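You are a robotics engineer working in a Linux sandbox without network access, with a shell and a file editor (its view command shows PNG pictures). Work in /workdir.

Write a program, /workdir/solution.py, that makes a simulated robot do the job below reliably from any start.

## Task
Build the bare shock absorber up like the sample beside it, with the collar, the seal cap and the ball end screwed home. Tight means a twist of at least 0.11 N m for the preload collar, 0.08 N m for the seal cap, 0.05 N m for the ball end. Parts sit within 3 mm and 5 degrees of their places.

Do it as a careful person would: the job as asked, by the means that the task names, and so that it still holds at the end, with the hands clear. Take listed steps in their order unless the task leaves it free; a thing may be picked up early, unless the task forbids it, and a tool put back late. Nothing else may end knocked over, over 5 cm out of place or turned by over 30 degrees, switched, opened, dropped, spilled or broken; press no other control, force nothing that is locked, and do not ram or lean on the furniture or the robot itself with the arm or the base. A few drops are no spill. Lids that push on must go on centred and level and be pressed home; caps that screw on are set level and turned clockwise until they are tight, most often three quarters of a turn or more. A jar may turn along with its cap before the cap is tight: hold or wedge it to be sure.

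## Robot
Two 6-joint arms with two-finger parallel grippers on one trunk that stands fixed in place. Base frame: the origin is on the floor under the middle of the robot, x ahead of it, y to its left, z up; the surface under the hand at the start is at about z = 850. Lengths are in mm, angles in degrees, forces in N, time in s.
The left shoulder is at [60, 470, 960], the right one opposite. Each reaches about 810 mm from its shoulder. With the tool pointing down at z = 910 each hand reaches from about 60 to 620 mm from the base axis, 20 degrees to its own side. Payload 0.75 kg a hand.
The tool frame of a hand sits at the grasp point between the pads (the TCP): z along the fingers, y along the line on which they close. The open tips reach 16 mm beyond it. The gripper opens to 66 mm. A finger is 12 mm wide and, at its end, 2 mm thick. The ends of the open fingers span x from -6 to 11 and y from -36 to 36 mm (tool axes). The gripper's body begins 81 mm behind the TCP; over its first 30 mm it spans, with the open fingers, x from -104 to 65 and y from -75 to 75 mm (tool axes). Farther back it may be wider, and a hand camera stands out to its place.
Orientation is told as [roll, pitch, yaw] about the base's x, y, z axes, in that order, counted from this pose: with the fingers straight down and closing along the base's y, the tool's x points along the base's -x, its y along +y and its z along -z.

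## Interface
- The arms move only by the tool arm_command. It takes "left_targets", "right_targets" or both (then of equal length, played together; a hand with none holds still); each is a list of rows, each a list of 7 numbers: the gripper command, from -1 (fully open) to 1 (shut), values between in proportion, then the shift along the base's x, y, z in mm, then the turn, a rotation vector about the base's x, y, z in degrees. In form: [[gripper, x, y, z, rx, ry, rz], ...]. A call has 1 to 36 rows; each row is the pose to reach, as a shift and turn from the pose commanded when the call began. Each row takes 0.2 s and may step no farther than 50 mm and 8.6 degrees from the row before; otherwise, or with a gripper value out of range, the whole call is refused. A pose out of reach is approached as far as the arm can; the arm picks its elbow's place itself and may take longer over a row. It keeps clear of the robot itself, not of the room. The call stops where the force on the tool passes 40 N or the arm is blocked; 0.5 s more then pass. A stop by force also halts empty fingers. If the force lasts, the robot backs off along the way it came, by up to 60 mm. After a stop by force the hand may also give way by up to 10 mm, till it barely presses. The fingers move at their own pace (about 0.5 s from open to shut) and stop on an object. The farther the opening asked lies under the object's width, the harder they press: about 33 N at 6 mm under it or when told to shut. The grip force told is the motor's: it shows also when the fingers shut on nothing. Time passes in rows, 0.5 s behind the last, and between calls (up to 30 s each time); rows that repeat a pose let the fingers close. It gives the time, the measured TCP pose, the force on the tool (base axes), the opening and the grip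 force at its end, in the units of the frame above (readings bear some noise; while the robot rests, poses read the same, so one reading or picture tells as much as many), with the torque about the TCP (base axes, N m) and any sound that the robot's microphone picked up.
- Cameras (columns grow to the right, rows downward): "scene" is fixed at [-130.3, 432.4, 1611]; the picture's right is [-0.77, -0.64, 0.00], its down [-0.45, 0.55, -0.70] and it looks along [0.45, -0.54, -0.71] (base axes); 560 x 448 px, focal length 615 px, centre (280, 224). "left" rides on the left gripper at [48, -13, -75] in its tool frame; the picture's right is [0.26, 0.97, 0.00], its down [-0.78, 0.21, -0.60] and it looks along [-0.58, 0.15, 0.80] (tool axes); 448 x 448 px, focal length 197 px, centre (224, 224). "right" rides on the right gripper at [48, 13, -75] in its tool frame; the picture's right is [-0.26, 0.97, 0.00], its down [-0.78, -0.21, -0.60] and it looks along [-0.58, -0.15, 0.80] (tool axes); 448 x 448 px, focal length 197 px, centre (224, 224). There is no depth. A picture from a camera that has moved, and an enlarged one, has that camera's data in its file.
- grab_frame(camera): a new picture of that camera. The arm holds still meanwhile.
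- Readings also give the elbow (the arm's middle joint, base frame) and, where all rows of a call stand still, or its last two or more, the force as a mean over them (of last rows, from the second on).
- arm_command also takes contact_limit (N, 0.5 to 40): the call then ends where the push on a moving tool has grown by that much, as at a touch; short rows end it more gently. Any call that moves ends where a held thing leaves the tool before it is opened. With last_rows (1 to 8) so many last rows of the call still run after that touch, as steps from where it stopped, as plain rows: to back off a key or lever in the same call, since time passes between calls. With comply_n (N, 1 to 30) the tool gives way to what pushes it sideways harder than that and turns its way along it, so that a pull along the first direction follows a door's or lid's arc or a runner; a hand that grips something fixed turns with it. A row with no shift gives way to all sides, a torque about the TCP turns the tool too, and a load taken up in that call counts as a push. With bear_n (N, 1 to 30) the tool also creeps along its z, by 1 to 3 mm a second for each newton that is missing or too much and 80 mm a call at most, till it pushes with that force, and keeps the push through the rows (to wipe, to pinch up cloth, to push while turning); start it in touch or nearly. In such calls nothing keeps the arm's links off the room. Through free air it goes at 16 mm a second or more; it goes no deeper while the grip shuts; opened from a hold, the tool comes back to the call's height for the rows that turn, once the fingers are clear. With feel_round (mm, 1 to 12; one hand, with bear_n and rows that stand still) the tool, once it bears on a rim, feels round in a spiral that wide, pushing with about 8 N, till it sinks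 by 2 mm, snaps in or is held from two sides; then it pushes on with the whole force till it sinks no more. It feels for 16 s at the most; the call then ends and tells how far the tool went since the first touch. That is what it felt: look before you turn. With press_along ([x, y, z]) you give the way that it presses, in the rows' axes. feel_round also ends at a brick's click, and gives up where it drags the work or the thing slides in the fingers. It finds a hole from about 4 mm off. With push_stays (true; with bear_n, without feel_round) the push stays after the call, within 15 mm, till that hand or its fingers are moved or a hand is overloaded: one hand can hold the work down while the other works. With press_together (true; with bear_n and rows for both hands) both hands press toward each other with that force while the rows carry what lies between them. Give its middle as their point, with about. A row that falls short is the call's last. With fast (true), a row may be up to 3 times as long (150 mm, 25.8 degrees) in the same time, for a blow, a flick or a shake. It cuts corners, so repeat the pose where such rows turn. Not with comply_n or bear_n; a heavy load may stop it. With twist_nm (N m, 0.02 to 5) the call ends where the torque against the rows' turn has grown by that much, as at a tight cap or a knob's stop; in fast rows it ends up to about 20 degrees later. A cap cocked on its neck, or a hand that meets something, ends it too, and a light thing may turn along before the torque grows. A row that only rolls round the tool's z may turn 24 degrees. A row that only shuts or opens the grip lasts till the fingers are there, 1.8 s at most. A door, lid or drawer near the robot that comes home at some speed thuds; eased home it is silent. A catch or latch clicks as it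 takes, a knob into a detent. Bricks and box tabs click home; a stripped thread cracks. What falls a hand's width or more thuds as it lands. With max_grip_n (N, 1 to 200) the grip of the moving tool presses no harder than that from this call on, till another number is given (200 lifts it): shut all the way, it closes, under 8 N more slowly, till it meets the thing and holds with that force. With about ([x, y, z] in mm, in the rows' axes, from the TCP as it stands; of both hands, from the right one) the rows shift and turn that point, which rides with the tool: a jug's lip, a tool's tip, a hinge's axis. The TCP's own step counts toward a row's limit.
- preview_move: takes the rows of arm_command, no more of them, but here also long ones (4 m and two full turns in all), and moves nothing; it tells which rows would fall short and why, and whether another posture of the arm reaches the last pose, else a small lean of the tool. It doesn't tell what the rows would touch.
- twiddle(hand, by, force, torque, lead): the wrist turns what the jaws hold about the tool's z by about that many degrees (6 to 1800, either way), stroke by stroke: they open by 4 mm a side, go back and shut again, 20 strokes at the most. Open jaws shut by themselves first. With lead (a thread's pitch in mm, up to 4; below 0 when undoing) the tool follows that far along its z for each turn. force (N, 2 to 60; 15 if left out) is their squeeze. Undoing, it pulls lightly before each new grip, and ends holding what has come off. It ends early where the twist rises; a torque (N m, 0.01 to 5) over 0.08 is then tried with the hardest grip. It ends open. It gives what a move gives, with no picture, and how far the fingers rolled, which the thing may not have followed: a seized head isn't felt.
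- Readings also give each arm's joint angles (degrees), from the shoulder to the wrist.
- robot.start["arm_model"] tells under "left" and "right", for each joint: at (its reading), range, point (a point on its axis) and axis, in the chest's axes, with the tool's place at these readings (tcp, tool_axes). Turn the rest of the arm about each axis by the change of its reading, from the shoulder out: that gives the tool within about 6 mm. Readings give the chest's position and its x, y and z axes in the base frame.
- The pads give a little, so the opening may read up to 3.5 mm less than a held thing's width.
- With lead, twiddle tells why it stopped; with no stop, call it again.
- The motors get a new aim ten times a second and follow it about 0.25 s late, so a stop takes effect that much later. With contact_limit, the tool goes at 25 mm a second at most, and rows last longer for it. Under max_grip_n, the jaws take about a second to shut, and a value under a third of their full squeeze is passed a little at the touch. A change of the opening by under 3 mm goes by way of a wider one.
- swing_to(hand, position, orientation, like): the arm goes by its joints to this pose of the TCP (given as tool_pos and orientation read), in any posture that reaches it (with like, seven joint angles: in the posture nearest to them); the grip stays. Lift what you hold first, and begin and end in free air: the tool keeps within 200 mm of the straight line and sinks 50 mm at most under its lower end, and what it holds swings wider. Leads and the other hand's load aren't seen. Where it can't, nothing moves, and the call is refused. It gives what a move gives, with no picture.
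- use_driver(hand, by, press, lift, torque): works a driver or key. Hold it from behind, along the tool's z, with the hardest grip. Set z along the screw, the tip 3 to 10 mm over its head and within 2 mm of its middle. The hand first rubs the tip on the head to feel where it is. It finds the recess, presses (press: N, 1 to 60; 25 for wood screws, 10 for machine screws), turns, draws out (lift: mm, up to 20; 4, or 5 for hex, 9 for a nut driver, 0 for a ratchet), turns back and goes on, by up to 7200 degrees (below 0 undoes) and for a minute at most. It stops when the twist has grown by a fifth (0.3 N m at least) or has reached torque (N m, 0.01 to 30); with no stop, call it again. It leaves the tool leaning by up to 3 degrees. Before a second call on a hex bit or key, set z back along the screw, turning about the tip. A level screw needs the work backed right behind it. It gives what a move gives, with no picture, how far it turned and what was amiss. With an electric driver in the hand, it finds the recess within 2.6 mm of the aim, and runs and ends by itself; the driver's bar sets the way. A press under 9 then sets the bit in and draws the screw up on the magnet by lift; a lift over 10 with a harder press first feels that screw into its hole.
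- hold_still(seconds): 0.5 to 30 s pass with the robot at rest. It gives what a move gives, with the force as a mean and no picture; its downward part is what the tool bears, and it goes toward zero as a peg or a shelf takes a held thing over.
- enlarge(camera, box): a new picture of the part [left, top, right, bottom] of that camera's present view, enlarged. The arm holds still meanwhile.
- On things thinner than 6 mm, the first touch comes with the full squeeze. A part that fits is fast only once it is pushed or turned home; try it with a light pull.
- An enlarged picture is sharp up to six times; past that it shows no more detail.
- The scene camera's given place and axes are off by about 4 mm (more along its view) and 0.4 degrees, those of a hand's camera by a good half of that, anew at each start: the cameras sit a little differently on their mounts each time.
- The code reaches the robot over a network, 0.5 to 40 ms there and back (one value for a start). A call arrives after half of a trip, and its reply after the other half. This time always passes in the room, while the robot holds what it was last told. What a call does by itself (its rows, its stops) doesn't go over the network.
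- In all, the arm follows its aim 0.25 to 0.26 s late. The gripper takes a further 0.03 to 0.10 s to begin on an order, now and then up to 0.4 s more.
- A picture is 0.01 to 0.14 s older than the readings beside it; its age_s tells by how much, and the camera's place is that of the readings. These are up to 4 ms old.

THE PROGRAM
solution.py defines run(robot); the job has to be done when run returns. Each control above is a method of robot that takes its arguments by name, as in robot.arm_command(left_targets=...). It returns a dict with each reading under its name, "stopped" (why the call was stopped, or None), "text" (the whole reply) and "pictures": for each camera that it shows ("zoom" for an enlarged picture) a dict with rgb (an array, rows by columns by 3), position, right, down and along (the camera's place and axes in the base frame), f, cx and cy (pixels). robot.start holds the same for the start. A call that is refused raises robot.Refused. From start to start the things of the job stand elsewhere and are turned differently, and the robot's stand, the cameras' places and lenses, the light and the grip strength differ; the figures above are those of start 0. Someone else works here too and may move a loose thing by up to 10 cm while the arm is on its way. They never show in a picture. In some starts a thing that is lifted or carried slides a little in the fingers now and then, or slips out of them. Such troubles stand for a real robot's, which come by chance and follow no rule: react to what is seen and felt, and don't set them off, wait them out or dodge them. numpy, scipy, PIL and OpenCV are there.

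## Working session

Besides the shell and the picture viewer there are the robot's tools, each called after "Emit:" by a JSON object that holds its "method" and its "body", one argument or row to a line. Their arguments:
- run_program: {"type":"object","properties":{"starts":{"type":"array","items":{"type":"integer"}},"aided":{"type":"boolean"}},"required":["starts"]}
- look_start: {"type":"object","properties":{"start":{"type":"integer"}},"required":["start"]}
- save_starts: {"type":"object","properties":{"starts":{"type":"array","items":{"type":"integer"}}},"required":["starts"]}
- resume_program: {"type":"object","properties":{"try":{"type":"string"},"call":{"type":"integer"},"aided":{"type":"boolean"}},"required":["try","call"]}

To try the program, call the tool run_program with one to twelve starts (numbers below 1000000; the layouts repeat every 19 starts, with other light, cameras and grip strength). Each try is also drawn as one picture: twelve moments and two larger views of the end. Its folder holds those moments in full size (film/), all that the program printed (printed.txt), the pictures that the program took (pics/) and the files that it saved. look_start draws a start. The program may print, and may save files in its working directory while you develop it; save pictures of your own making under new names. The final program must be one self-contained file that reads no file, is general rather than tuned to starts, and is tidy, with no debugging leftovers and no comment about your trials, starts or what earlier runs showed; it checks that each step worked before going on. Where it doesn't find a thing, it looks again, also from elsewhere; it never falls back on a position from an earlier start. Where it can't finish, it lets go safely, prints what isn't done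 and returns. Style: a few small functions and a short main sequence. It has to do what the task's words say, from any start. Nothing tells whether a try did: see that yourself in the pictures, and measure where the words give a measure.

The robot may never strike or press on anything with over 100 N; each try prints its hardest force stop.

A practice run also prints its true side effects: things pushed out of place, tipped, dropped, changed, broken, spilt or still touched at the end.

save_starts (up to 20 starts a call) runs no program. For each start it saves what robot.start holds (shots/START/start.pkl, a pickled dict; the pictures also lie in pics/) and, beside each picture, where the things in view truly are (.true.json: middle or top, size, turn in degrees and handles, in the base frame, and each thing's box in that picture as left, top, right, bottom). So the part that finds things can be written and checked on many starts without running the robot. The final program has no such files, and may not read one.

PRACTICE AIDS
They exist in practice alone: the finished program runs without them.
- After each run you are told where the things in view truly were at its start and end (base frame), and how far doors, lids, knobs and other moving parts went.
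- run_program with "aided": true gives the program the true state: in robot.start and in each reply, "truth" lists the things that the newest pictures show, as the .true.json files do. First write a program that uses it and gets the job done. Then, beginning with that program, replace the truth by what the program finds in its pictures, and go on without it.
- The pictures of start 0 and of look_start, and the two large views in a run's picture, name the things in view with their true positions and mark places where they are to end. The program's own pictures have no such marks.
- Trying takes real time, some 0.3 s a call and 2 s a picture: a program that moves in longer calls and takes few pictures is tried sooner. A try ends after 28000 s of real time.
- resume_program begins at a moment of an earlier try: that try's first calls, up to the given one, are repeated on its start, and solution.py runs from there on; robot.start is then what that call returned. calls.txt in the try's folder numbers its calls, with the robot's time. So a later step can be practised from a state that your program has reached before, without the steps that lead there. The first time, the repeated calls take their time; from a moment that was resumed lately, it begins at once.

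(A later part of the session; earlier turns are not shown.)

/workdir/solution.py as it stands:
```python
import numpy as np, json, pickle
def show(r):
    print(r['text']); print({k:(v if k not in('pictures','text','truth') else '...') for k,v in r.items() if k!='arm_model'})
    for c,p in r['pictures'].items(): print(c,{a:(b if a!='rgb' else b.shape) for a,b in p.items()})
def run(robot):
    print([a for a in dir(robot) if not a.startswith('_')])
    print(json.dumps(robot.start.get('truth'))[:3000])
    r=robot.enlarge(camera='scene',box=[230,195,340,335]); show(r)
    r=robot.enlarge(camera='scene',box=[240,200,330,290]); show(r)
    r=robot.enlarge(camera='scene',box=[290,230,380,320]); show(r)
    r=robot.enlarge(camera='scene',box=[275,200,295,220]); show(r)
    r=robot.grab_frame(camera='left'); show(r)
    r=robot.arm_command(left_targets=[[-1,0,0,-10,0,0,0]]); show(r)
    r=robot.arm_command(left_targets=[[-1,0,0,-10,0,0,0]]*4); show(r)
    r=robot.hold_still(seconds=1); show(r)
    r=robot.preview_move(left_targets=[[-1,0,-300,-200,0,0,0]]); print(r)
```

View /workdir/dev/v.png

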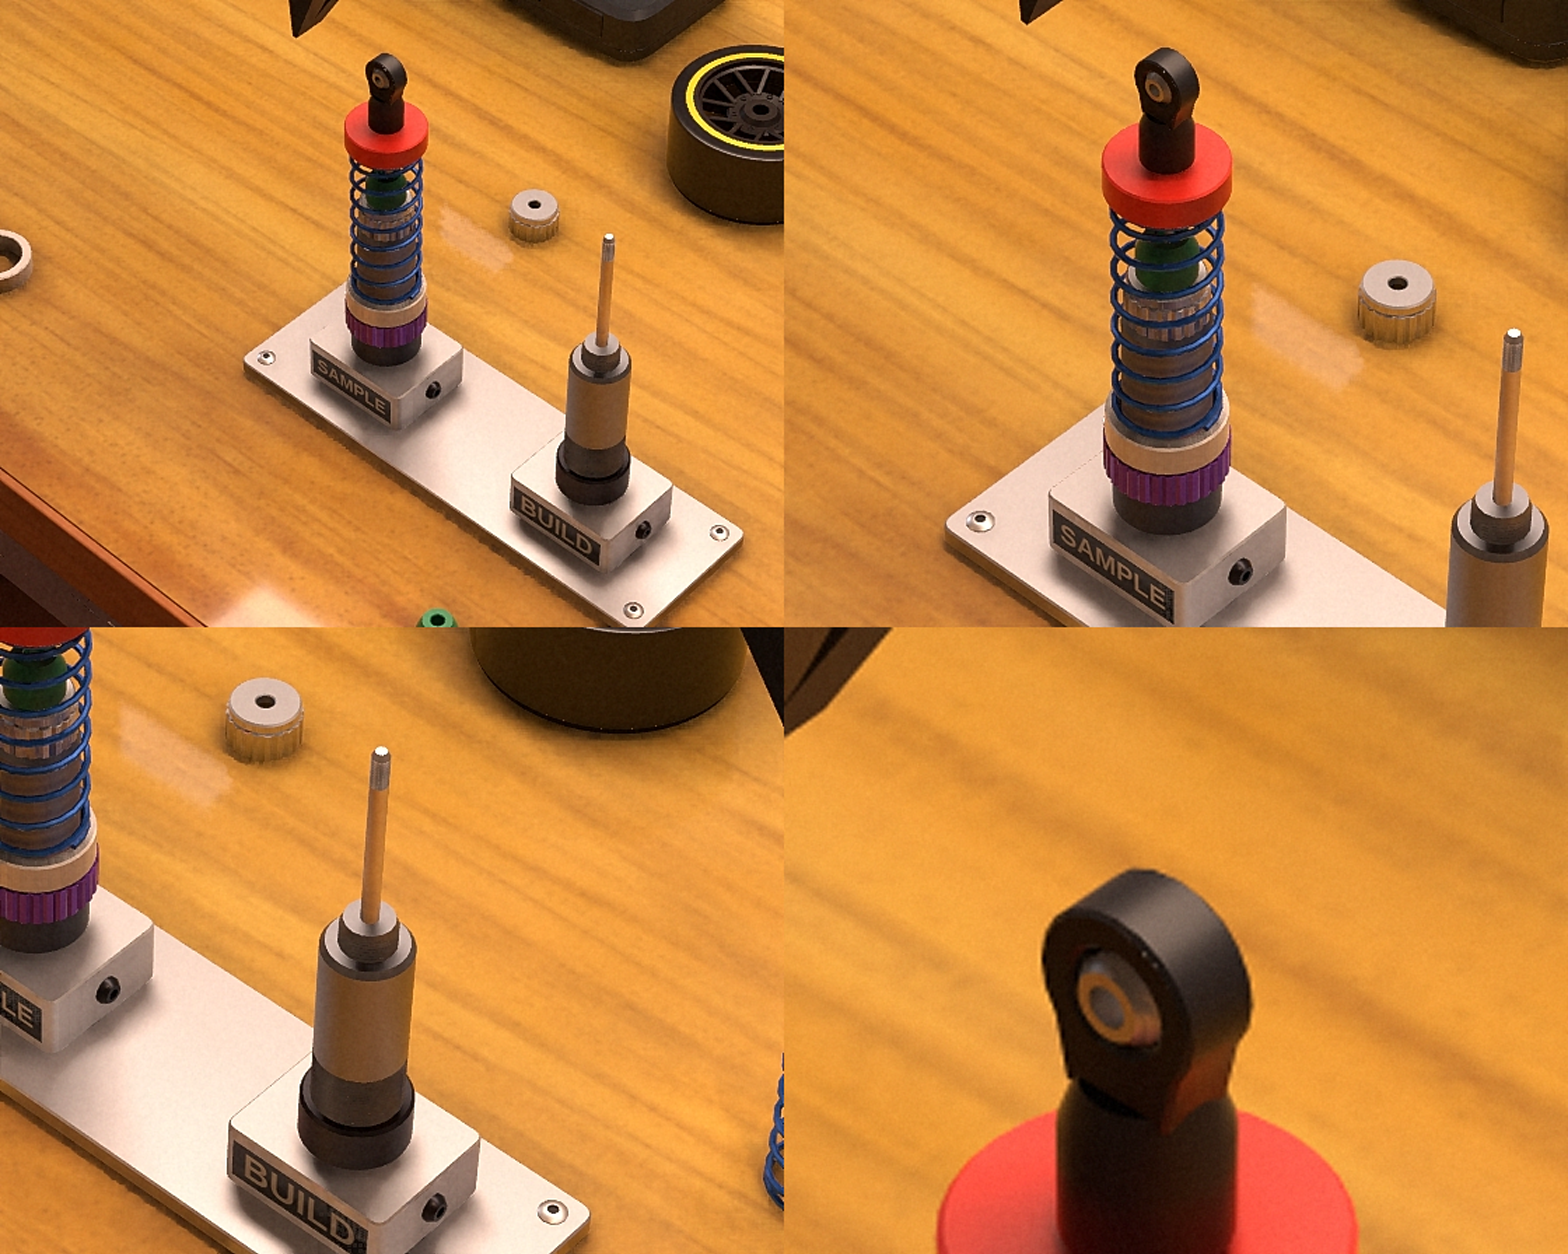

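View /workdir/runs/003_start17/film.png

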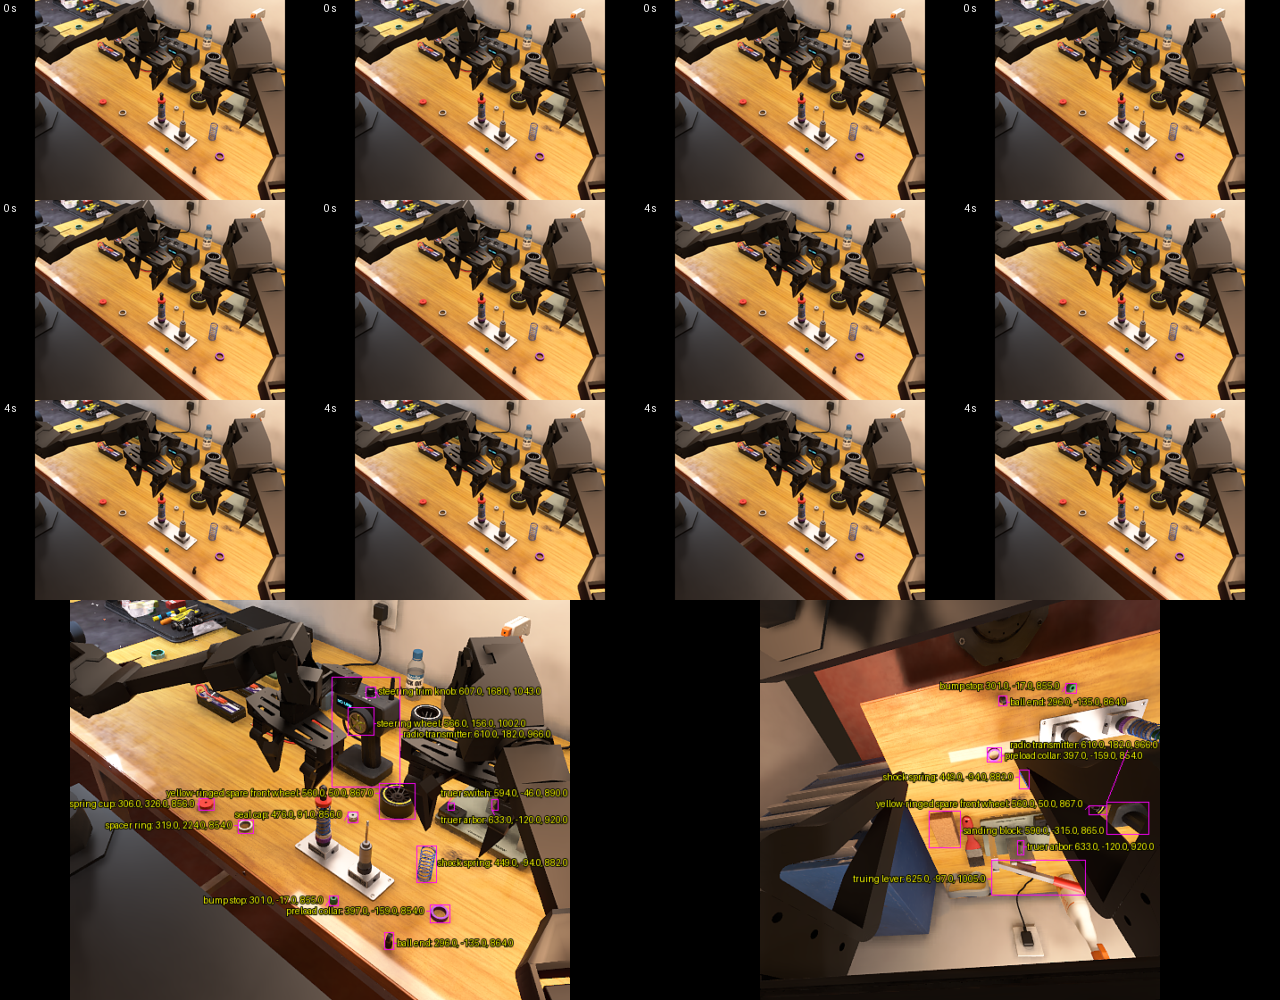

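```bash
cd /workdir; tail -1 runs/003_start17/printed.txt | cut -c1-700; grep "^{'stopped" runs/003_start17/printed.txt | sed -n 6p | cut -c1-1200
cat > dev/rough.py <<'E'
import pickle, json, numpy as np, cv2
# hand-read pixel of the shaft tip / build block in the scene pictures -> rough stand place
px={0:(209,283),1:(916-560,287),2:(1426-1120,267),3:(1945-1680,259),4:(358,746-448),5:(886-560,776-448),8:(269,1186-896),9:(867-560,1216-896),11:(900-560,289),12:(1476-1120,291),13:(1998-1680,260),14:(350,748-448),15:(923-560,753-448),17:(2010-1680,754-448),18:(331,1167-896),10:(223,227),6:(1358-1120,712-448),7:(1905-1680,702-448),16:(1345-1120,692-448)}
names=["bump stop","spacer ring","shock spring","spring cup","preload collar","seal cap","ball end"]
out={}
for s in range(19):
    st=pickle.load(open(f'shots/{s}/start.pkl','rb')); p=st['pictures']['scene']
    u,v=px[s]; d=p['along']+p['right']*(u-p['cx'])/p['f']+p['down']*(v-p['cy'])/p['f']
    X=p['position']+d*(872-p['position'][2])/d[2]
    out[s]=X.tolist()
    T={}
    for cam in ['scene','left','right']:
        for t in json.load(open(f'shots/{s}/pics/000_{cam}.true.json'))['things']: T[t['name']]=t
    dl=lambda q:np.hypot(q[0]-60,q[1]-470); dr=lambda q:np.hypot(q[0]-60,q[1]+470)
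    print(s,X[:2].round(),'L %d R %d'%(dl(X),dr(X)),' '.join('%s %d/%d'%(n.split()[-1][:4],dl(T[n]['centre']),dr(T[n]['centre'])) for n in names), 'radio',(np.array(T['radio transmitter']['centre'][:2])-X[:2]).round() if 'radio transmitter' in T else None)
json.dump(out,open('dev/rough.json','w'))
E
python3 dev/rough.py; python3 -c "import numba" ; python3 -c "import matplotlib; print('mpl')"; which gcc g++; pip list 2>/dev/null | head -40
```

```text
{'stopped': None, 'text': 'left hand would fall short: row 1 (row 1: the arm is stretched; short by 292.0 mm and 0.0 degrees; no clear posture reaches the last pose from here)', 'left hand would fall short': 'row 1 (row 1: the arm is stretched; short by 292.0 mm and 0.0 degrees; no clear posture reaches the last pose from here)', 'truth': [{'name': 'bump stop', 'centre': [301.0, -17.0, 855.0], 'size': [13.0, 13.0, 11.0], 'yaw': 10.0, 'tilt': 0, 'foot_top_z': [850.0, 861.0]}, {'name': 'spacer ring', 'centre': [319.0, 224.0, 854.0], 'size': [27.0, 27.0, 8.0], 'yaw': 50.0, 'tilt': 0, 'foot_top_z': [850.0, 858.0]}, {'name': 'shock spring', 'centre': [449.0, -94.0, 882.0], 'size': [24.0, 24.0, 65
{'stopped': None, 'text': '...', 'clock': 0.9, 'left_tool_pos': [285.6, 52.0, 1102.8], 'left_orientation': [1.5, 0.9, -0.3], 'left_force': [7.3, -11.2, 5.5], 'left_wrist_torque': [0.08, 0.0, 0.14], 'left_width': 65.9, 'left_grip_force': 0.1, 'left_joint angles': [61.6, 30.6, 0.0, 36.9, 0.1, 114.3, 61.3], 'left_elbow': [157.1, 290.1, 1187.8], 'right_tool_pos': [292.4, -199.7, 1142.6], 'right_orientation': [-0.8, 0.7, 0.2], 'right_force': [0.0, -0.2, 0.2], 'right_wrist_torque': [0.06, 0.02, 0.03], 'right_width': 65.9, 'right_grip_force': 0.1, 'right_joint angles': [49.3, 2.5, 0.0, 70.9, 0.0, 107.7, 49.1], 'right_elbow': [107.0, -415.1, 1257.0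], "left joints allow a turn about the tool's z of": [230.0, -110.0], 'chest position': [-0.1, 0.0, 960.0], 'chest axes': [[1.0, 0.0, 0.0], [0.0, 1.0, 0.0], [0.0, 0.0, 1.0]], 'truth': '...', 'pictures': '...'}
0 [336.  38.] L 512 R 578 stop 364/729 ring 631/578 spri 604/494 cup 430/597 coll 691/410 cap 395/762 end 464/539 radio [224. 194.]
1 [343. 117.] L 452 R 651 stop 521/501 ring 436/760 spri 508/639 cup 349/948 coll 598/618 cap 283/774 end 486/580 radio [217. 215.]
2 [323. 127.] L 432 R 652 stop 584/437 ring 289/754 spri 479/734 cup 529/572 coll 604/498 cap 308/883 end 523/474 radio [237. 205.]
3 [332. 143.] L 425 R 670 stop 613/438 ring 313/969 spri 457/557 cup 270/847 coll 461/714 cap 359/842 end 631/541 radio [228. 189.]
4 [326. 133.] L 429 R 658 stop 515/653 ring 511/562 spri 560/502 cup 418/790 coll 595/631 cap 529/704 end 615/487 radio [234. 199.]
5 [430.  25.] L 578 R 618 stop 454/681 ring 541/790 spri 679/560 cup 324/864 coll 668/693 cap 509/822 end 539/564 radio [230. 207.]
6 [312. 150.] L 407 R 669 stop 510/703 ring 338/870 spri 629/559 cup 379/927 coll 497/571 cap 555/663 end 417/598 radio [248. 182.]
7 [ 369. -111.] L 657 R 473 stop 801/478 ring 476/644 spri 701/506 cup 462/710 coll 715/550 cap 649/569 end 570/499 radio None
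8 [325.  35.] L 509 R 570 stop 340/669 ring 501/668 spri 762/478 cup 369/761 coll 432/579 cap 304/850 end 379/689 radio [235. 197.]
9 [374.  79.] L 501 R 632 stop 384/825 ring 451/892 spri 453/588 cup 360/780 coll 495/788 cap 531/680 end 401/658 radio [236. 203.]
10 [394.  77.] L 515 R 640 stop 606/476 ring 385/932 spri 588/585 cup 466/802 coll 613/680 cap 330/893 end 421/636 radio [216. 205.]
11 [333.  22.] L 524 R 562 stop 325/762 ring 365/656 spri 716/418 cup 277/833 coll 601/567 cap 485/685 end 480/527 radio [227. 210.]
12 [424. 130.] L 498 R 701 stop 560/585 ring 441/874 spri 684/546 cup 328/856 coll 608/608 cap 500/895 end 572/664 radio None
13 [419. 116.] L 504 R 687 stop 403/712 ring 662/697 spri 684/500 cup 363/960 coll 598/763 cap 371/837 end 431/674 radio [241. 216.]
14 [363. -29.] L 583 R 535 stop 499/576 ring 397/751 spri 647/460 cup 428/658 coll 569/645 cap 492/837 end 662/534 radio [247. 211.]
15 [ 320. -272.] L 786 R 326 stop 620/437 ring 694/332 spri 730/445 cup 792/396 coll 866/352 cap 864/291 end 816/241 radio None
16 [376.   8.] L 560 R 572 stop 460/587 ring 400/855 spri 685/441 cup 672/607 coll 686/533 cap 541/692 end 730/362 radio [234. 174.]
17 [373. -21.] L 582 R 547 stop 543/513 ring 357/740 spri 685/541 cup 285/833 coll 713/458 cap 562/698 end 649/409 radio [237. 203.]
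18 [375. 126.] L 466 R 674 stop 460/814 ring 308/799 spri 673/526 cup 559/741 coll 673/589 cap 312/869 end 517/566 radio [235. 206.]Traceback (most recent call last):
  File "<string>", line 1, in <module>
    import numba
ModuleNotFoundError: No module named 'numba'
Traceback (most recent call last):
  File "<string>", line 1, in <module>
    import matplotlib; print('mpl')
    ^^^^^^^^^^^^^^^^^
ModuleNotFoundError: No module named 'matplotlib'
which: no gcc in (/usr/local/sbin:/usr/local/bin:/usr/sbin:/usr/bin:/sbin:/bin)
which: no g++ in (/usr/local/sbin:/usr/local/bin:/usr/sbin:/usr/bin:/sbin:/bin)
```

```bash
cd /workdir; cat > dev/kin.py <<'E'
import numpy as np
from scipy.spatial.transform import Rotation as Rot
R0=np.diag([-1.,1,-1])
def rv(v): return Rot.from_rotvec(v,degrees=True).as_matrix()
def tool_R(o): return Rot.from_euler('xyz',o,degrees=True).as_matrix()@R0
J=[0,1,3,4,5,6]
class Kin:
    def __init__(s,m,chest=(0,0,960)):
        s.at=np.array(m['at'])[J]; s.pt=np.array(m['point'])[J]+chest; s.ax=np.array(m['axis'])[J]; s.ax/=np.linalg.norm(s.ax,axis=1)[:,None]
        s.tcp=np.array(m['tcp'])+chest; s.R=Rot.from_matrix(np.array(m['tool_axes']).T).as_matrix()
    def fk(s,q):
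        R=np.eye(3); t=np.zeros(3); A=[];P=[]
        for i in range(6):
            A.append(R@s.ax[i]); P.append(R@s.pt[i]+t)
            Q=rv(s.ax[i]*(q[i]-s.at[i])); t=t+R@(s.pt[i]-Q@s.pt[i]); R=R@Q
        p=R@s.tcp+t; A=np.array(A);P=np.array(P)
        Jm=np.vstack([np.cross(A,p-P).T*np.pi/180,A.T])
        return p,R@s.R,Jm
    def ik(s,p,R,q):
        q=np.array(q,float)
        for _ in range(30):
            p1,R1,Jm=s.fk(q); e=np.r_[p-p1,Rot.from_matrix(R@R1.T).as_rotvec(degrees=True)]
            if np.abs(e).max()<1e-4: break
            d=np.linalg.solve(Jm.T@Jm+1e-4*np.eye(6),Jm.T@e); q+=d*min(1,15/np.abs(d).max())
        return q
E
cat dev/kin.py > solution.py; cat >> solution.py <<'E'
import pickle
def run(robot):
    log=[]
    s=robot.start; h='left'
    cp=np.array(s[h+'_tool_pos']); cR=tool_R(s[h+'_orientation'])
    def go(p,R=None,hold=0,n=None,g=-1,tag=''):
        nonlocal cp,cR
        R=cR if R is None else R
        d=np.array(p,float)-cp; w=Rot.from_matrix(R@cR.T).as_rotvec(degrees=True)
        n=n or int(max(1,np.ceil(np.linalg.norm(d)/25),np.ceil(np.linalg.norm(w)/7)))
        rows=[[g,*(d*k/n),*(w*k/n)] for k in range(1,n+1)]; rows+=[rows[-1]]*hold
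        r=robot.arm_command(left_targets=rows); cp=np.array(p,float); cR=R
        log.append(dict(tag=tag,cp=cp.copy(),cR=cR.copy(),r={k:v for k,v in r.items() if k not in('pictures','truth')}))
        return r
    P=np.array([323,127,1050.])
    go(P+[0,30,40],R0,hold=2); go(P,hold=2)
    r=robot.hold_still(seconds=1);log.append(dict(tag='hold',cp=cp.copy(),cR=cR.copy(),r=r))
    for ax in range(3):
        e=np.eye(3)[ax]
        for k in [1,2,3,4,6,8,10,12,15,14,13,12,10,8,6,4,2,0]: go(P+e*k,hold=1,tag='ax%d'%ax)
    for ax in range(3):
        e=np.eye(3)[ax]
        for k in [1,2,3,4,3,2,1,0]: go(P,rv(e*k)@R0,hold=1,tag='rot%d'%ax)
    rng=np.random.default_rng(0)
    for i in range(25):
        go(np.array([300,230,1070])+rng.uniform(-1,1,3)*[70,120,30],rv(rng.uniform(-1,1,3)*[8,8,40])@R0,hold=2,tag='rand')
    pickle.dump((s['arm_model'],log),open('log.pkl','wb'))
E
```

```text
(no output)
```

Emit:
{"method": "run_program", "body": {
  "starts": [2]
}}

```text
start 2: the program ran to its end; ended at 132 s after 106 calls; force stops 0; side effects: none; picture: runs/004_start2/film.png
truly, at the start (base frame, mm): bump stop middle [258.0, -80.0, 855.0], turned 163.0 degrees; spacer ring middle [257.0, 258.0, 854.0], turned 47.0 degrees; shock spring middle [430.0, 165.0, 882.0], turned -54.0 degrees; spring cup middle [347.0, 25.0, 856.0], turned -132.0 degrees; preload collar middle [346.0, -62.0, 854.0], turned -23.0 degrees; seal cap middle [350.0, 365.0, 856.0], turned 43.0 degrees; ball end middle [227.0, -26.0, 864.0], turned -144.0 degrees; steering wheel middle [516.0, 306.0, 1002.0], turned to 0.0 degrees (shut 0.0, open 35.0); steering trim knob middle [557.0, 318.0, 1043.0], turned to -0.0 degrees (shut -90.0, open 90.0); transmitter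 power switch middle [557.0, 367.0, 1042.0], slid to 0.0 (shut 0.0, open 8.0); yellow-ringed spare front wheel middle [510.0, 200.0, 867.0], turned -90.0 degrees; truing lever middle [576.0, 53.0, 1005.0], turned to -0.0 degrees (shut 0.0, open 28.0); radio transmitter middle [560.0, 332.0, 966.0], turned -90.0 degrees; truer switch middle [544.0, 104.0, 890.0], slid to 0.0 (shut 0.0, open 12.0); sanding block middle [540.0, -165.0, 865.0], turned 0.0 degrees; truer arbor middle [583.0, 30.0, 920.0], turned to -0.0 degrees (shut 0.0, open 360.0)
truly, at the end (base frame, mm): bump stop middle [258.0, -80.0, 855.0], turned 163.0 degrees; spacer ring middle [257.0, 258.0, 854.0], turned 47.0 degrees; shock spring middle [430.0, 165.0, 882.0], turned -54.0 degrees; spring cup middle [347.0, 25.0, 856.0], turned -132.0 degrees; preload collar middle [346.0, -62.0, 854.0], turned -23.0 degrees; seal cap middle [350.0, 365.0, 856.0], turned 43.0 degrees; ball end middle [227.0, -26.0, 864.0], turned -144.0 degrees; steering wheel middle [516.0, 306.0, 1002.0], turned to 0.0 degrees (shut 0.0, open 35.0); steering trim knob middle [557.0, 318.0, 1043.0], turned to -0.0 degrees (shut -90.0, open 90.0); transmitter power switch middle [557.0, 367.0, 1042.0], slid to 0.0 (shut 0.0, open 8.0); radio transmitter middle [560.0, 332.0, 966.0], turned -90.0 degrees; yellow-ringed spare front wheel middle [510.0, 200.0, 867.0], turned -90.0 degrees; truing lever middle [576.0, 53.0, 1005.0], turned to -0.0 degrees (shut 0.0, open 28.0); truer switch middle [544.0, 104.0, 890.0], slid to 0.0 (shut 0.0, open 12.0); sanding block middle [540.0, -165.0, 865.0], turned 0.0 degrees; truer arbor middle [583.0, 30.0, 920.0], turned to -0.0 degrees (shut 0.0, open 360.0)
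truly, parts that move: steering wheel turns from 0 (shut) to 35 (open) degrees: 0 at the start, 0 to 0 on the way, 0 at the end; steering trim knob turns from -90 (shut) to 90 (open) degrees: -0 at the start, -0 to -0 on the way, -0 at the end; transmitter power switch slides from 0 (shut) to 8 (open) mm: 0 at the start, 0 to 0 on the way, 0 at the end; truing lever turns from 0 (shut) to 28 (open) degrees: -0 at the start, -0 to -0 on the way, -0 at the end; truer switch slides from 0 (shut) to 12 (open) mm: 0 at the start, 0 to 0 on the way, 0 at the end; truer arbor turns from 0 (shut) to 360 (open) degrees: -0 at the start, -0 to -0 on the way, -0 at the end
```

```bash
cd /workdir; ls runs/004_start2; cat > dev/an1.py <<'E'
import sys; sys.path.insert(0,'dev')
from kin import *; import pickle
np.set_printoptions(precision=2,suppress=True,linewidth=200,floatmode='fixed',sign=' ')
m,log=pickle.load(open('runs/004_start2/log.pkl','rb')); K=Kin(m['left'])
qp=None
for i,l in enumerate(log):
    r=l['r']; q0=np.array(r['left_joint angles'])[J]
    p=np.array(r['left_tool_pos']); R=tool_R(r['left_orientation'])
    qm=K.ik(p,R,q0); qc=K.ik(l['cp'],l['cR'],q0)
    if i<58 or i%2==0: print(l['tag'][:4],(l['cp']-[323,127,1050]).round().astype(int),np.round(p-l['cp'],1),'qm-qc',qm-qc,'dq',(qm-qp).round(2) if qp is not None else '')
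    qp=qm
E
python3 dev/an1.py | sed 's/  */ /g'
```

```text
calls.txt
film
film.png
log.pkl
pics
printed.txt
solution.py
 [ 0 30 40] [-0.70 2.90 -0.80] qm-qc [-0.20 -0.28 0.54 0.03 0.16 -0.60] dq 
 [ 0 0 0] [ 0.40 1.30 1.60] qm-qc [-0.17 -0.31 0.14 0.04 -0.05 -0.57] dq [ 2.60 4.12 1.43 0.01 -6.19 2.59]
hold [ 0 0 0] [ 0.30 1.30 1.40] qm-qc [-0.16 -0.33 0.20 0.04 -0.10 -0.56] dq [ 0.01 -0.02 0.06 -0.00 -0.04 0.01]
ax0 [ 1 0 0] [-0.70 1.30 1.30] qm-qc [-0.05 -0.46 0.41 0.04 -0.17 -0.45] dq [-0.00 -0.00 0.02 -0.00 -0.02 -0.00]
ax0 [ 2 0 0] [-1.50 1.00 -0.30] qm-qc [ 0.08 -0.37 0.59 -0.00 -0.22 -0.32] dq [ 0.02 0.22 -0.01 -0.04 0.01 0.02]
ax0 [ 3 0 0] [-2.60 1.20 -0.30] qm-qc [ 0.14 -0.50 0.78 0.08 -0.22 -0.26] dq [-0.04 -0.00 0.00 0.08 0.06 -0.04]
ax0 [ 4 0 0] [-3.60 1.30 -1.10] qm-qc [ 0.26 -0.49 0.92 0.03 -0.15 -0.14] dq [ 0.01 0.14 -0.05 -0.04 0.13 0.01]
ax0 [ 6 0 0] [-3.60 0.60 -1.50] qm-qc [ 0.31 -0.38 0.84 0.03 -0.18 0.01] dq [-0.15 0.37 -0.46 -0.00 0.09 -0.05]
ax0 [ 8 0 0] [-3.20 0.90 -1.90] qm-qc [ 0.24 -0.39 0.93 0.03 -0.26 0.14] dq [-0.27 0.26 -0.30 -0.00 0.04 -0.07]
ax0 [ 10 0 0] [-4.30 1.10 -2.30] qm-qc [ 0.34 -0.57 1.28 0.03 -0.42 0.14] dq [-0.11 0.08 -0.04 -0.00 -0.04 -0.21]
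ax0 [ 12 0 0] [-3.80 1.20 -1.40] qm-qc [ 0.28 -0.52 1.03 0.03 -0.23 0.08] dq [-0.27 0.33 -0.65 -0.00 0.32 -0.27]
ax0 [ 15 0 0] [-3.20 1.30 -2.00] qm-qc [ 0.20 -0.47 1.07 0.03 -0.32 0.11] dq [-0.38 0.46 -0.56 -0.00 0.10 -0.28]
ax0 [ 14 0 0] [-2.20 1.20 -1.90] qm-qc [ 0.11 -0.31 0.83 0.03 -0.23 0.01] dq [ 0.01 0.02 -0.05 0.00 0.03 0.01]
ax0 [ 13 0 0] [-1.10 1.20 -1.90] qm-qc [ 0.00 -0.16 0.60 0.03 -0.16 -0.10] dq [-0.01 0.01 -0.02 -0.00 0.01 -0.01]
ax0 [ 12 0 0] [-0.10 1.10 -1.90] qm-qc [-0.09 -0.01 0.38 0.03 -0.09 -0.19] dq [ 0.01 0.02 -0.02 0.00 0.01 0.01]
ax0 [ 10 0 0] [ 1.80 1.00 -1.90] qm-qc [-0.28 0.26 -0.02 0.03 0.04 -0.38] dq [ 0.02 0.00 -0.00 0.00 0.00 0.02]
ax0 [ 8 0 0] [ 1.80 0.70 -4.20] qm-qc [-0.24 0.56 -0.01 -0.00 0.09 -0.64] dq [ 0.24 0.03 0.40 -0.03 -0.07 -0.06]
ax0 [ 6 0 0] [ 1.80 -0.10 -6.90] qm-qc [-0.18 0.77 0.19 0.02 -0.18 -0.49] dq [ 0.26 -0.05 0.59 0.02 -0.40 0.36]
ax0 [ 4 0 0] [ 2.50 -0.20 -6.60] qm-qc [-0.25 0.78 0.13 0.01 -0.27 -0.25] dq [ 0.15 -0.26 0.32 -0.01 -0.20 0.45]
ax0 [ 2 0 0] [ 2.10 0.20 -7.20] qm-qc [-0.24 0.66 0.43 0.01 -0.44 -0.24] dq [ 0.22 -0.39 0.68 0.00 -0.29 0.21]
ax0 [ 0 0 0] [ 2.90 -0.10 -6.60] qm-qc [-0.30 0.81 0.09 0.01 -0.26 -0.30] dq [ 0.15 -0.10 0.03 0.00 0.07 0.15]
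ax1 [ 0 1 0] [ 2.00 -0.20 -6.90] qm-qc [-0.20 0.71 0.29 0.01 -0.36 -0.20] dq [ 0.02 -0.27 0.45 0.00 -0.18 0.02]
ax1 [ 0 2 0] [ 1.20 -0.20 -6.90] qm-qc [-0.11 0.61 0.44 0.01 -0.41 -0.12] dq [ 0.00 -0.27 0.39 0.00 -0.12 0.00]
ax1 [ 0 3 0] [ 0.80 -0.80 -7.00] qm-qc [-0.02 0.66 0.39 0.01 -0.41 -0.03] dq [ 0.01 -0.12 0.19 0.00 -0.07 0.01]
ax1 [ 0 4 0] [ 0.70 -1.50 -5.90] qm-qc [ 0.05 0.66 0.17 -0.01 -0.34 0.05] dq [-0.01 -0.16 0.02 -0.02 -0.00 -0.01]
ax1 [ 0 6 0] [-0.50 -2.10 -5.80] qm-qc [ 0.22 0.71 0.09 0.01 -0.16 0.22] dq [ 0.00 -0.28 0.39 0.02 0.03 0.00]
ax1 [ 0 8 0] [-0.70 -1.60 -6.00] qm-qc [ 0.20 0.60 0.29 0.01 -0.25 0.40] dq [-0.18 -0.44 0.67 0.00 -0.23 0.02]
ax1 [ 0 10 0] [-1.30 -2.60 -6.00] qm-qc [ 0.35 0.69 0.17 0.01 -0.22 0.55] dq [-0.02 -0.24 0.34 -0.00 -0.10 -0.02]
ax1 [ 0 12 0] [-0.90 -1.50 -6.50] qm-qc [ 0.22 0.56 0.45 0.01 -0.37 0.42] dq [-0.30 -0.46 0.75 -0.00 -0.29 -0.30]
ax1 [ 0 15 0] [-1.50 -1.70 -5.50] qm-qc [ 0.30 0.52 0.33 0.00 -0.20 0.50] dq [-0.17 -0.53 0.55 -0.00 -0.03 -0.17]
ax1 [ 0 14 0] [-1.50 -0.70 -5.50] qm-qc [ 0.19 0.30 0.63 0.07 -0.37 0.39] dq [-0.03 -0.06 0.08 0.06 -0.10 -0.03]
ax1 [ 0 13 0] [-1.50 0.40 -5.50] qm-qc [ 0.09 0.12 0.88 0.07 -0.44 0.29] dq [-0.01 -0.02 0.02 -0.00 -0.01 -0.01]
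ax1 [ 0 12 0] [-1.50 1.40 -5.30] qm-qc [ 0.01 -0.04 1.07 0.07 -0.47 0.21] dq [ 0.00 0.00 -0.04 -0.00 0.04 0.00]
ax1 [ 0 10 0] [-0.80 3.10 -3.30] qm-qc [-0.20 -0.32 1.09 0.05 -0.34 0.00] dq [-0.04 0.04 -0.45 -0.02 0.26 -0.04]
ax1 [ 0 8 0] [-0.70 4.30 -1.80] qm-qc [-0.29 -0.70 1.34 0.02 -0.50 -0.09] dq [ 0.07 -0.05 -0.21 -0.03 -0.02 0.07]
ax1 [ 0 6 0] [-0.40 3.90 -1.00] qm-qc [-0.32 -0.65 1.12 0.08 -0.40 -0.32] dq [ 0.14 0.38 -0.69 0.06 0.23 -0.06]
ax1 [ 0 4 0] [-1.00 3.80 -1.90] qm-qc [-0.22 -0.67 1.32 0.02 -0.51 -0.22] dq [ 0.27 0.32 -0.28 -0.06 0.04 0.27]
ax1 [ 0 2 0] [-0.60 3.40 -2.00] qm-qc [-0.22 -0.56 1.18 0.02 -0.48 -0.22] dq [ 0.16 0.45 -0.62 0.00 0.17 0.16]
ax1 [ 0 0 0] [-1.00 3.50 -1.80] qm-qc [-0.19 -0.63 1.25 0.02 -0.48 -0.19] dq [ 0.20 0.27 -0.42 0.00 0.15 0.20]
ax2 [ 0 0 1] [-1.00 3.40 -2.70] qm-qc [-0.18 -0.62 1.41 0.02 -0.65 -0.18] dq [ 0.01 0.02 -0.04 0.00 0.03 0.01]
ax2 [ 0 0 2] [-0.90 3.10 -2.90] qm-qc [-0.16 -0.56 1.36 0.02 -0.66 -0.16] dq [ 0.01 0.07 -0.25 0.00 0.18 0.01]
ax2 [ 0 0 3] [-0.90 3.50 -2.90] qm-qc [-0.20 -0.63 1.46 0.02 -0.69 -0.20] dq [-0.03 -0.06 -0.11 -0.00 0.17 -0.03]
ax2 [ 0 0 4] [-0.90 3.30 -2.40] qm-qc [-0.18 -0.60 1.32 0.02 -0.58 -0.18] dq [ 0.02 0.05 -0.36 0.00 0.31 0.02]
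ax2 [ 0 0 6] [-1.10 3.30 -2.20] qm-qc [-0.16 -0.63 1.32 0.02 -0.56 -0.16] dq [ 0.02 -0.00 -0.42 0.00 0.42 0.02]
ax2 [ 0 0 8] [-0.80 3.10 -2.60] qm-qc [-0.18 -0.56 1.31 0.02 -0.61 -0.17] dq [-0.02 0.09 -0.44 -0.00 0.35 -0.02]
ax2 [ 0 0 10] [-0.90 2.90 -2.20] qm-qc [-0.15 -0.54 1.21 0.02 -0.52 -0.15] dq [ 0.03 0.05 -0.54 0.00 0.48 0.03]
ax2 [ 0 0 12] [-0.70 2.70 -1.50] qm-qc [-0.18 -0.54 1.06 0.08 -0.46 -0.18] dq [-0.03 0.04 -0.58 0.06 0.46 -0.03]
ax2 [ 0 0 15] [-1.10 3.20 -2.00] qm-qc [-0.15 -0.63 1.30 0.02 -0.52 -0.15] dq [ 0.03 -0.03 -0.43 -0.06 0.54 0.03]
ax2 [ 0 0 14] [-1.00 3.10 -0.80] qm-qc [-0.15 -0.58 0.99 0.02 -0.27 -0.15] dq [-0.00 0.03 -0.09 -0.00 0.05 -0.00]
ax2 [ 0 0 13] [-0.40 2.20 0.30] qm-qc [-0.13 -0.53 0.71 -0.02 -0.32 -0.13] dq [ 0.03 0.02 -0.05 -0.04 -0.25 0.02]
ax2 [ 0 0 12] [ 0.00 1.40 1.10] qm-qc [-0.12 -0.49 0.50 0.02 -0.37 -0.12] dq [ 0.00 0.02 0.01 0.04 -0.25 0.01]
ax2 [ 0 0 10] [ 0.50 0.90 2.10] qm-qc [-0.13 -0.43 0.22 0.01 -0.29 -0.13] dq [-0.00 0.03 0.15 -0.02 -0.32 -0.01]
ax2 [ 0 0 8] [ 0.30 1.10 0.20] qm-qc [-0.13 -0.42 0.56 0.02 -0.51 -0.13] dq [-0.00 -0.02 0.78 0.02 -0.62 -0.00]
ax2 [ 0 0 6] [ 0.40 0.80 2.00] qm-qc [-0.12 -0.32 0.08 0.02 -0.12 -0.12] dq [ 0.01 0.06 -0.05 -0.00 -0.01 0.01]
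ax2 [ 0 0 4] [ 0.50 0.90 1.60] qm-qc [-0.14 -0.33 0.18 0.02 -0.20 -0.14] dq [-0.02 -0.04 0.52 0.00 -0.48 -0.02]
ax2 [ 0 0 2] [ 0.40 0.80 1.10] qm-qc [-0.12 -0.34 0.28 0.02 -0.30 -0.12] dq [ 0.02 -0.03 0.52 -0.00 -0.49 0.02]
ax2 [ 0 0 0] [ 0.60 1.00 0.20] qm-qc [-0.16 -0.25 0.32 0.04 -0.29 -0.16] dq [-0.05 0.07 0.46 0.02 -0.39 -0.05]
rot0 [ 0 0 0] [ 0.30 3.00 0.10] qm-qc [-0.34 -0.85 1.21 0.14 -0.88 -0.33] dq [ 0.10 -0.01 0.04 -0.51 0.47 0.08]
rot0 [ 0 0 0] [-0.60 3.80 -2.00] qm-qc [-0.32 -0.56 1.20 0.17 -0.39 -0.40] dq [ 0.30 0.89 -0.87 -0.57 1.55 0.15]
rot0 [ 0 0 0] [-1.10 3.50 -2.10] qm-qc [-0.29 -0.61 1.31 0.28 -0.48 -0.66] dq [ 0.27 0.75 -1.06 -0.51 1.30 -0.00]
rot0 [ 0 0 0] [-0.70 -1.60 -5.90] qm-qc [ 0.22 0.66 0.17 -0.04 -0.11 0.12] dq [-0.04 0.01 0.69 0.86 -1.18 -0.06]
rot0 [ 0 0 0] [-0.30 -1.80 -6.50] qm-qc [ 0.25 0.86 -0.00 -0.16 0.02 0.34] dq [-0.21 -0.21 0.28 0.50 -0.57 -0.08]
rot1 [ 0 0 0] [-2.70 0.70 -5.30] qm-qc [ 0.35 -0.13 1.21 -0.27 -0.56 0.60] dq [-0.27 -0.08 -0.10 0.73 0.37 -0.13]
rot1 [ 0 0 0] [-2.80 2.20 -1.40] qm-qc [ 0.19 -0.71 1.30 -0.19 -0.52 0.34] dq [-0.38 0.26 -0.35 0.70 0.65 -0.12]
rot1 [ 0 0 0] [ 1.00 0.00 -2.30] qm-qc [-0.18 0.20 0.16 0.16 -0.23 -0.07] dq [ 0.32 -0.06 0.23 -0.78 -0.80 0.15]
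rot1 [ 0 0 0] [ 2.00 -0.60 -6.90] qm-qc [-0.27 0.91 -0.00 0.25 -0.09 -0.37] dq [ 0.32 -0.23 0.60 -0.49 -0.88 0.19]
rot2 [ 0 0 0] [ 2.30 0.00 -7.00] qm-qc [-0.22 0.67 0.37 -0.05 -0.46 -0.62] dq [-0.01 -0.21 0.34 0.05 -0.35 0.89]
rot2 [ 0 0 0] [ 1.70 0.60 -6.70] qm-qc [-0.16 0.62 0.39 -0.14 -0.26 -0.47] dq [ 0.00 0.02 -0.05 0.01 0.03 0.90]
rot2 [ 0 0 0] [ 1.70 0.40 -6.60] qm-qc [-0.16 0.59 0.41 -0.10 -0.34 0.13] dq [ 0.02 0.03 -0.07 -0.02 0.03 -1.38]
rot2 [ 0 0 0] [ 1.40 0.70 -6.50] qm-qc [-0.15 0.50 0.52 -0.12 -0.36 0.35] dq [ 0.00 -0.02 0.01 0.01 0.15 -1.00]
rand [ -8 158 23] [ 0.20 -3.10 -0.10] qm-qc [-0.23 0.62 -0.71 1.03 0.42 -0.04] dq [ -6.40 -7.47 2.64 -11.05 15.61 -78.39]
rand [-51 84 -8] [ 0.80 0.90 -0.70] qm-qc [-0.17 0.05 0.08 -0.06 -0.03 -0.20] dq [ 0.13 -26.96 43.24 -1.97 -19.36 6.65]
rand [ 3 76 -2] [-0.40 -1.60 -3.00] qm-qc [ 0.06 0.58 -0.16 0.28 0.15 0.01] dq [ -0.91 -2.17 12.99 0.11 -15.66 -27.78]
rand [-10 64 13] [-2.20 2.60 -0.40] qm-qc [ 0.05 -0.69 0.96 -0.06 -0.29 -0.33] dq [ 22.13 18.78 -13.92 -10.21 -2.33 45.10]
rand [-46 19 17] [-0.70 2.40 -1.30] qm-qc [-0.48 -0.28 0.56 0.73 -0.02 -0.66] dq [ 22.98 24.45 -22.12 -12.29 -6.43 20.81]
rand [-65 209 12] [ 0.40 -1.10 3.40] qm-qc [ 0.47 -0.11 -0.57 -0.34 0.20 0.47] dq [-26.62 -30.47 26.89 9.52 -0.05 -5.72]
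rand [ 40 93 35] [-2.90 2.60 -1.80] qm-qc [ 0.06 -0.69 1.25 -0.17 -0.37 0.47] dq [ 10.94 24.27 -29.01 -1.69 4.84 -4.89]
rand [ 37 215 -9] [-3.10 1.20 0.70] qm-qc [ 0.29 -0.56 0.54 -0.44 0.15 0.37] dq [-21.96 10.65 -3.67 9.23 0.63 -2.89]
rand [ 19 205 6] [-4.20 1.00 0.10] qm-qc [ 0.45 -0.65 0.65 -0.41 0.20 -0.21] dq [ -9.61 13.64 -4.84 2.67 -10.59 45.82]
rand [ 13 106 46] [-2.20 0.60 -1.30] qm-qc [-0.16 -0.13 0.49 0.53 0.15 -0.70] dq [ -3.21 22.26 -26.19 0.03 6.53 0.50]
rand [31 37 -3] [-4.40 1.60 -1.60] qm-qc [ 0.33 -0.54 1.04 -0.14 -0.04 -0.07] dq [ -6.19 16.14 -10.44 5.88 -4.73 19.05]
rand [ 41 72 23] [-1.20 2.30 -0.70] qm-qc [-0.57 -0.33 0.64 0.89 -0.01 0.10] dq [ 4.15 10.41 -17.45 -2.21 9.74 -33.76]
```

```bash
cd /workdir; cat > dev/base.py <<'E'
import pickle, cv2
CAM={'left':(np.array([48.,-13,-75]),np.array([[0.26,0.97,0],[-0.78,0.21,-0.60],[-0.58,0.15,0.80]]).T),
     'right':(np.array([48.,13,-75]),np.array([[-0.26,0.97,0],[-0.78,-0.21,-0.60],[-0.58,-0.15,0.80]]).T)}
def proj(p,X):
    d=np.asarray(X,float)-p['position']; z=d@p['along']
    return np.stack([p['cx']+p['f']*(d@p['right'])/z,p['cy']+p['f']*(d@p['down'])/z],-1)
class Hand:
    def __init__(s,robot,h):
        s.robot=robot; s.h=h; s.r=robot.start; s.g=-1; s.cp=s.p; s.cR=s.R; s.shots=[]
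    p=property(lambda s:np.array(s.r[s.h+'_tool_pos']))
    R=property(lambda s:tool_R(s.r[s.h+'_orientation']))
    def go(s,p,R=None,hold=1,step=25,**kw):
        R=s.cR if R is None else R
        d=np.array(p,float)-s.cp; w=Rot.from_matrix(R@s.cR.T).as_rotvec(degrees=True)
        n=int(max(1,np.ceil(np.linalg.norm(d)/step),np.ceil(np.linalg.norm(w)/7)))
        rows=[[s.g,*(d*k/n),*(w*k/n)] for k in range(1,n+1)]; rows+=[rows[-1]]*hold
        s.r=s.robot.arm_command(**{s.h+'_targets':rows},**kw); s.cp=np.array(p,float); s.cR=R
        if s.r['stopped']: print('STOP',s.r['stopped'])
        return s.r
    def shot(s,X=None,zoom=1,tag='',cam=None):
        if X is None: p=s.robot.grab_frame(camera=cam or s.h)['pictures'][cam or s.h]; s.last=p
        else:
            u,v=proj(s.last,X); a=224/zoom; u=np.clip(u,a,448-a); v=np.clip(v,a,448-a)
            p=s.robot.enlarge(camera=cam or s.h,box=[int(u-a),int(v-a),int(u-a)+int(2*a),int(v-a)+int(2*a)])['pictures']['zoom']
        s.shots.append(dict(tag=tag,pic=p,r={k:v for k,v in s.r.items() if k!='pictures'})); return p
    def look(s,X,yaw,pitch,dist,px=(224,130)):
        R=rv([0,0,yaw])@rv([0,-pitch,0])@R0; c,C=CAM[s.h]
        d=R@C@np.array([(px[0]-224)/197,(px[1]-224)/197,1]); d/=np.linalg.norm(d)
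        return np.array(X)-d*dist-R@c,R
E
cat dev/kin.py dev/base.py > solution.py; cat >> solution.py <<'E'
def run(robot):
    L=Hand(robot,'left'); Rr=Hand(robot,'right')
    Rr.go([250,-300,1130])
    B=np.array([323,127,850.]); S=B+[0,90,0]; up=np.array([0,0,1.])
    for yaw,pitch in [(0,0),(-50,0),(-50,20),(-20,45),(-70,45),(-110,10)]:
        p,R=L.look(B+70*up,yaw,pitch,200,(224,120)); print(p)
        L.go([*L.cp[:2],1090]); L.go([*p[:2],1090],R); L.go(p,R,hold=2)
        L.shot(tag='full'); L.shot(B+[0,45,0]+50*up,2,'both'); L.shot(B+15*up,4,'foot'); L.shot(B+60*up,5,'body'); L.shot(B+105*up,5,'top'); L.shot(S+80*up,3,'sample')
    T={t['name']:t for t in robot.start['truth']}
    for n in ['spacer ring','seal cap','shock spring','spring cup']:
        X=np.array(T[n]['centre'])
        p,R=L.look(X,-40,0,150,(224,170)); p[2]=max(p[2],X[2]+60)
        L.go([*L.cp[:2],1060]); L.go([*p[:2],1060],R)
        if n=='spring cup': R=rv([0,0,-90])@R0; p=X+[0,0,50];  L.go([*p[:2],1060],R)
        if n=='shock spring': p=X+[0,0,110]
        L.go(p,R,hold=2); L.shot(tag='full'); L.shot(X,4,n)
    L.go([*L.cp[:2],1090]); L.go([300,400,1100],R0)
    for n in ['bump stop','ball end','preload collar']:
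        X=np.array(T[n]['centre'])
        for yaw in (0,60):
            p,R=Rr.look(X,yaw,10,140,(224,170))
            Rr.go([*Rr.cp[:2],1000]); Rr.go([*p[:2],1000],R); Rr.go(p,R,hold=2); Rr.shot(tag='full'); Rr.shot(X,5,n)
    pickle.dump(L.shots+Rr.shots,open('shots.pkl','wb'))
E
```

```text
(no output)
```

Emit:
{"method": "run_program", "body": {
  "starts": [2],
  "aided": true
}}

```text
start 2: the program ran to its end; ended at 99 s after 108 calls; force stops 0; side effects: none; picture: runs/005_start2/film.png
truly, at the start (base frame, mm): bump stop middle [258.0, -80.0, 855.0], turned 163.0 degrees; spacer ring middle [257.0, 258.0, 854.0], turned 47.0 degrees; shock spring middle [430.0, 165.0, 882.0], turned -54.0 degrees; spring cup middle [347.0, 25.0, 856.0], turned -132.0 degrees; preload collar middle [346.0, -62.0, 854.0], turned -23.0 degrees; seal cap middle [350.0, 365.0, 856.0], turned 43.0 degrees; ball end middle [227.0, -26.0, 864.0], turned -144.0 degrees; steering wheel middle [516.0, 306.0, 1002.0], turned to 0.0 degrees (shut 0.0, open 35.0); steering trim knob middle [557.0, 318.0, 1043.0], turned to -0.0 degrees (shut -90.0, open 90.0); transmitter power switch middle [557.0, 367.0, 1042.0], slid to 0.0 (shut 0.0, open 8.0); yellow-ringed spare front wheel middle [510.0, 200.0, 867.0], turned -90.0 degrees; truing lever middle [576.0, 53.0, 1005.0], turned to -0.0 degrees (shut 0.0, open 28.0); radio transmitter middle [560.0, 332.0, 966.0], turned -90.0 degrees; truer switch middle [544.0, 104.0, 890.0], slid to 0.0 (shut 0.0, open 12.0); sanding block middle [540.0, -165.0, 865.0], turned 0.0 degrees; truer arbor middle [583.0, 30.0, 920.0], turned to -0.0 degrees (shut 0.0, open 360.0)
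truly, at the end (base frame, mm): bump stop middle [258.0, -80.0, 855.0], turned 163.0 degrees; spacer ring middle [257.0, 258.0, 854.0], turned 47.0 degrees; shock spring middle [430.0, 165.0, 882.0], turned -54.0 degrees; spring cup middle [347.0, 25.0, 856.0], turned -132.0 degrees; preload collar middle [346.0, -62.0, 854.0], turned -23.0 degrees; seal cap middle [350.0, 365.0, 856.0], turned 43.0 degrees; ball end middle [227.0, -26.0, 864.0], turned -144.0 degrees; sanding block middle [540.0, -165.0, 865.0], turned 0.0 degrees; steering wheel middle [516.0, 306.0, 1002.0], turned to 0.0 degrees (shut 0.0, open 35.0); transmitter power switch middle [557.0, 367.0, 1042.0], slid to 0.0 (shut 0.0, open 8.0); truer arbor middle [583.0, 30.0, 920.0], turned to -0.0 degrees (shut 0.0, open 360.0); truer switch middle [544.0, 104.0, 890.0], slid to 0.0 (shut 0.0, open 12.0); steering trim knob middle [557.0, 318.0, 1043.0], turned to -0.0 degrees (shut -90.0, open 90.0); truing lever middle [576.0, 53.0, 1005.0], turned to -0.0 degrees (shut 0.0, open 28.0); throttle trigger middle [560.0, 359.0, 951.0], turned to -0.0 degrees (shut 0.0, open 24.0); tyre truer middle [600.0, 30.0, 910.0], turned -90.0 degrees
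truly, parts that move: steering wheel turns from 0 (shut) to 35 (open) degrees: 0 at the start, 0 to 0 on the way, 0 at the end; steering trim knob turns from -90 (shut) to 90 (open) degrees: -0 at the start, -0 to -0 on the way, -0 at the end; transmitter power switch slides from 0 (shut) to 8 (open) mm: 0 at the start, 0 to 0 on the way, 0 at the end; truing lever turns from 0 (shut) to 28 (open) degrees: -0 at the start, -0 to -0 on the way, -0 at the end; truer switch slides from 0 (shut) to 12 (open) mm: 0 at the start, 0 to 0 on the way, 0 at the end; truer arbor turns from 0 (shut) to 360 (open) degrees: -0 at the start, -0 to -0 on the way, -0 at the end; throttle trigger turns from 0 (shut) to 24 (open) degrees: -0 at the start, -0 to -0 on the way, -0 at the end
[ 341.22670419  133.0732616  1042.65012307]
[ 339.36828791  116.94135184 1042.65012307]
[ 311.69755569  149.91804639 1041.48731557]
[ 255.69167707  157.96125606 1019.61495987]
[ 303.45274215  198.46267853 1019.61495987]
[ 329.85214095  128.06907356 1043.95182608]
```

```bash
cd /workdir; cat > dev/sheet.py <<'E'
import cv2,numpy as np
def sheet(ims,cols,path='dev/v.png',size=None,labels=None,rgb=True):
    out=[]
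    for i,im in enumerate(ims):
        im=np.ascontiguousarray(im[:,:,::-1] if rgb else im)
        h,w=size or ims[0].shape[:2]
        if im.shape[:2]!=(h,w):
            k=min(h/im.shape[0],w/im.shape[1]); im=cv2.resize(im,(int(im.shape[1]*k),int(im.shape[0]*k)),interpolation=cv2.INTER_AREA if k<1 else cv2.INTER_CUBIC)
            c=np.zeros((h,w,3),np.uint8); c[:im.shape[0],:im.shape[1]]=im; im=c
        cv2.putText(im,str(labels[i] if labels else i),(3,14),0,0.5,(0,255,0),1); out.append(im)
    while len(out)%cols: out.append(np.zeros_like(out[0]))
    cv2.imwrite(path,np.vstack([np.hstack(out[i:i+cols]) for i in range(0,len(out),cols)]))
E
python3 -c "
import sys; sys.path.insert(0,'dev')
from sheet import *; import pickle
S=pickle.load(open('runs/005_start2/shots.pkl','rb'))
idx=[0,1,2,3,18,19,20,21,22,23,25,31]
sheet([S[i]['pic']['rgb'] for i in idx],4,labels=idx)
idx=[37,39,41,43,45,47,49,51,53,55,36,42]
sheet([S[i]['pic']['rgb'] for i in idx],4,'dev/v2.png',size=(340,340),labels=idx)
"
```

```text
(no output)
```

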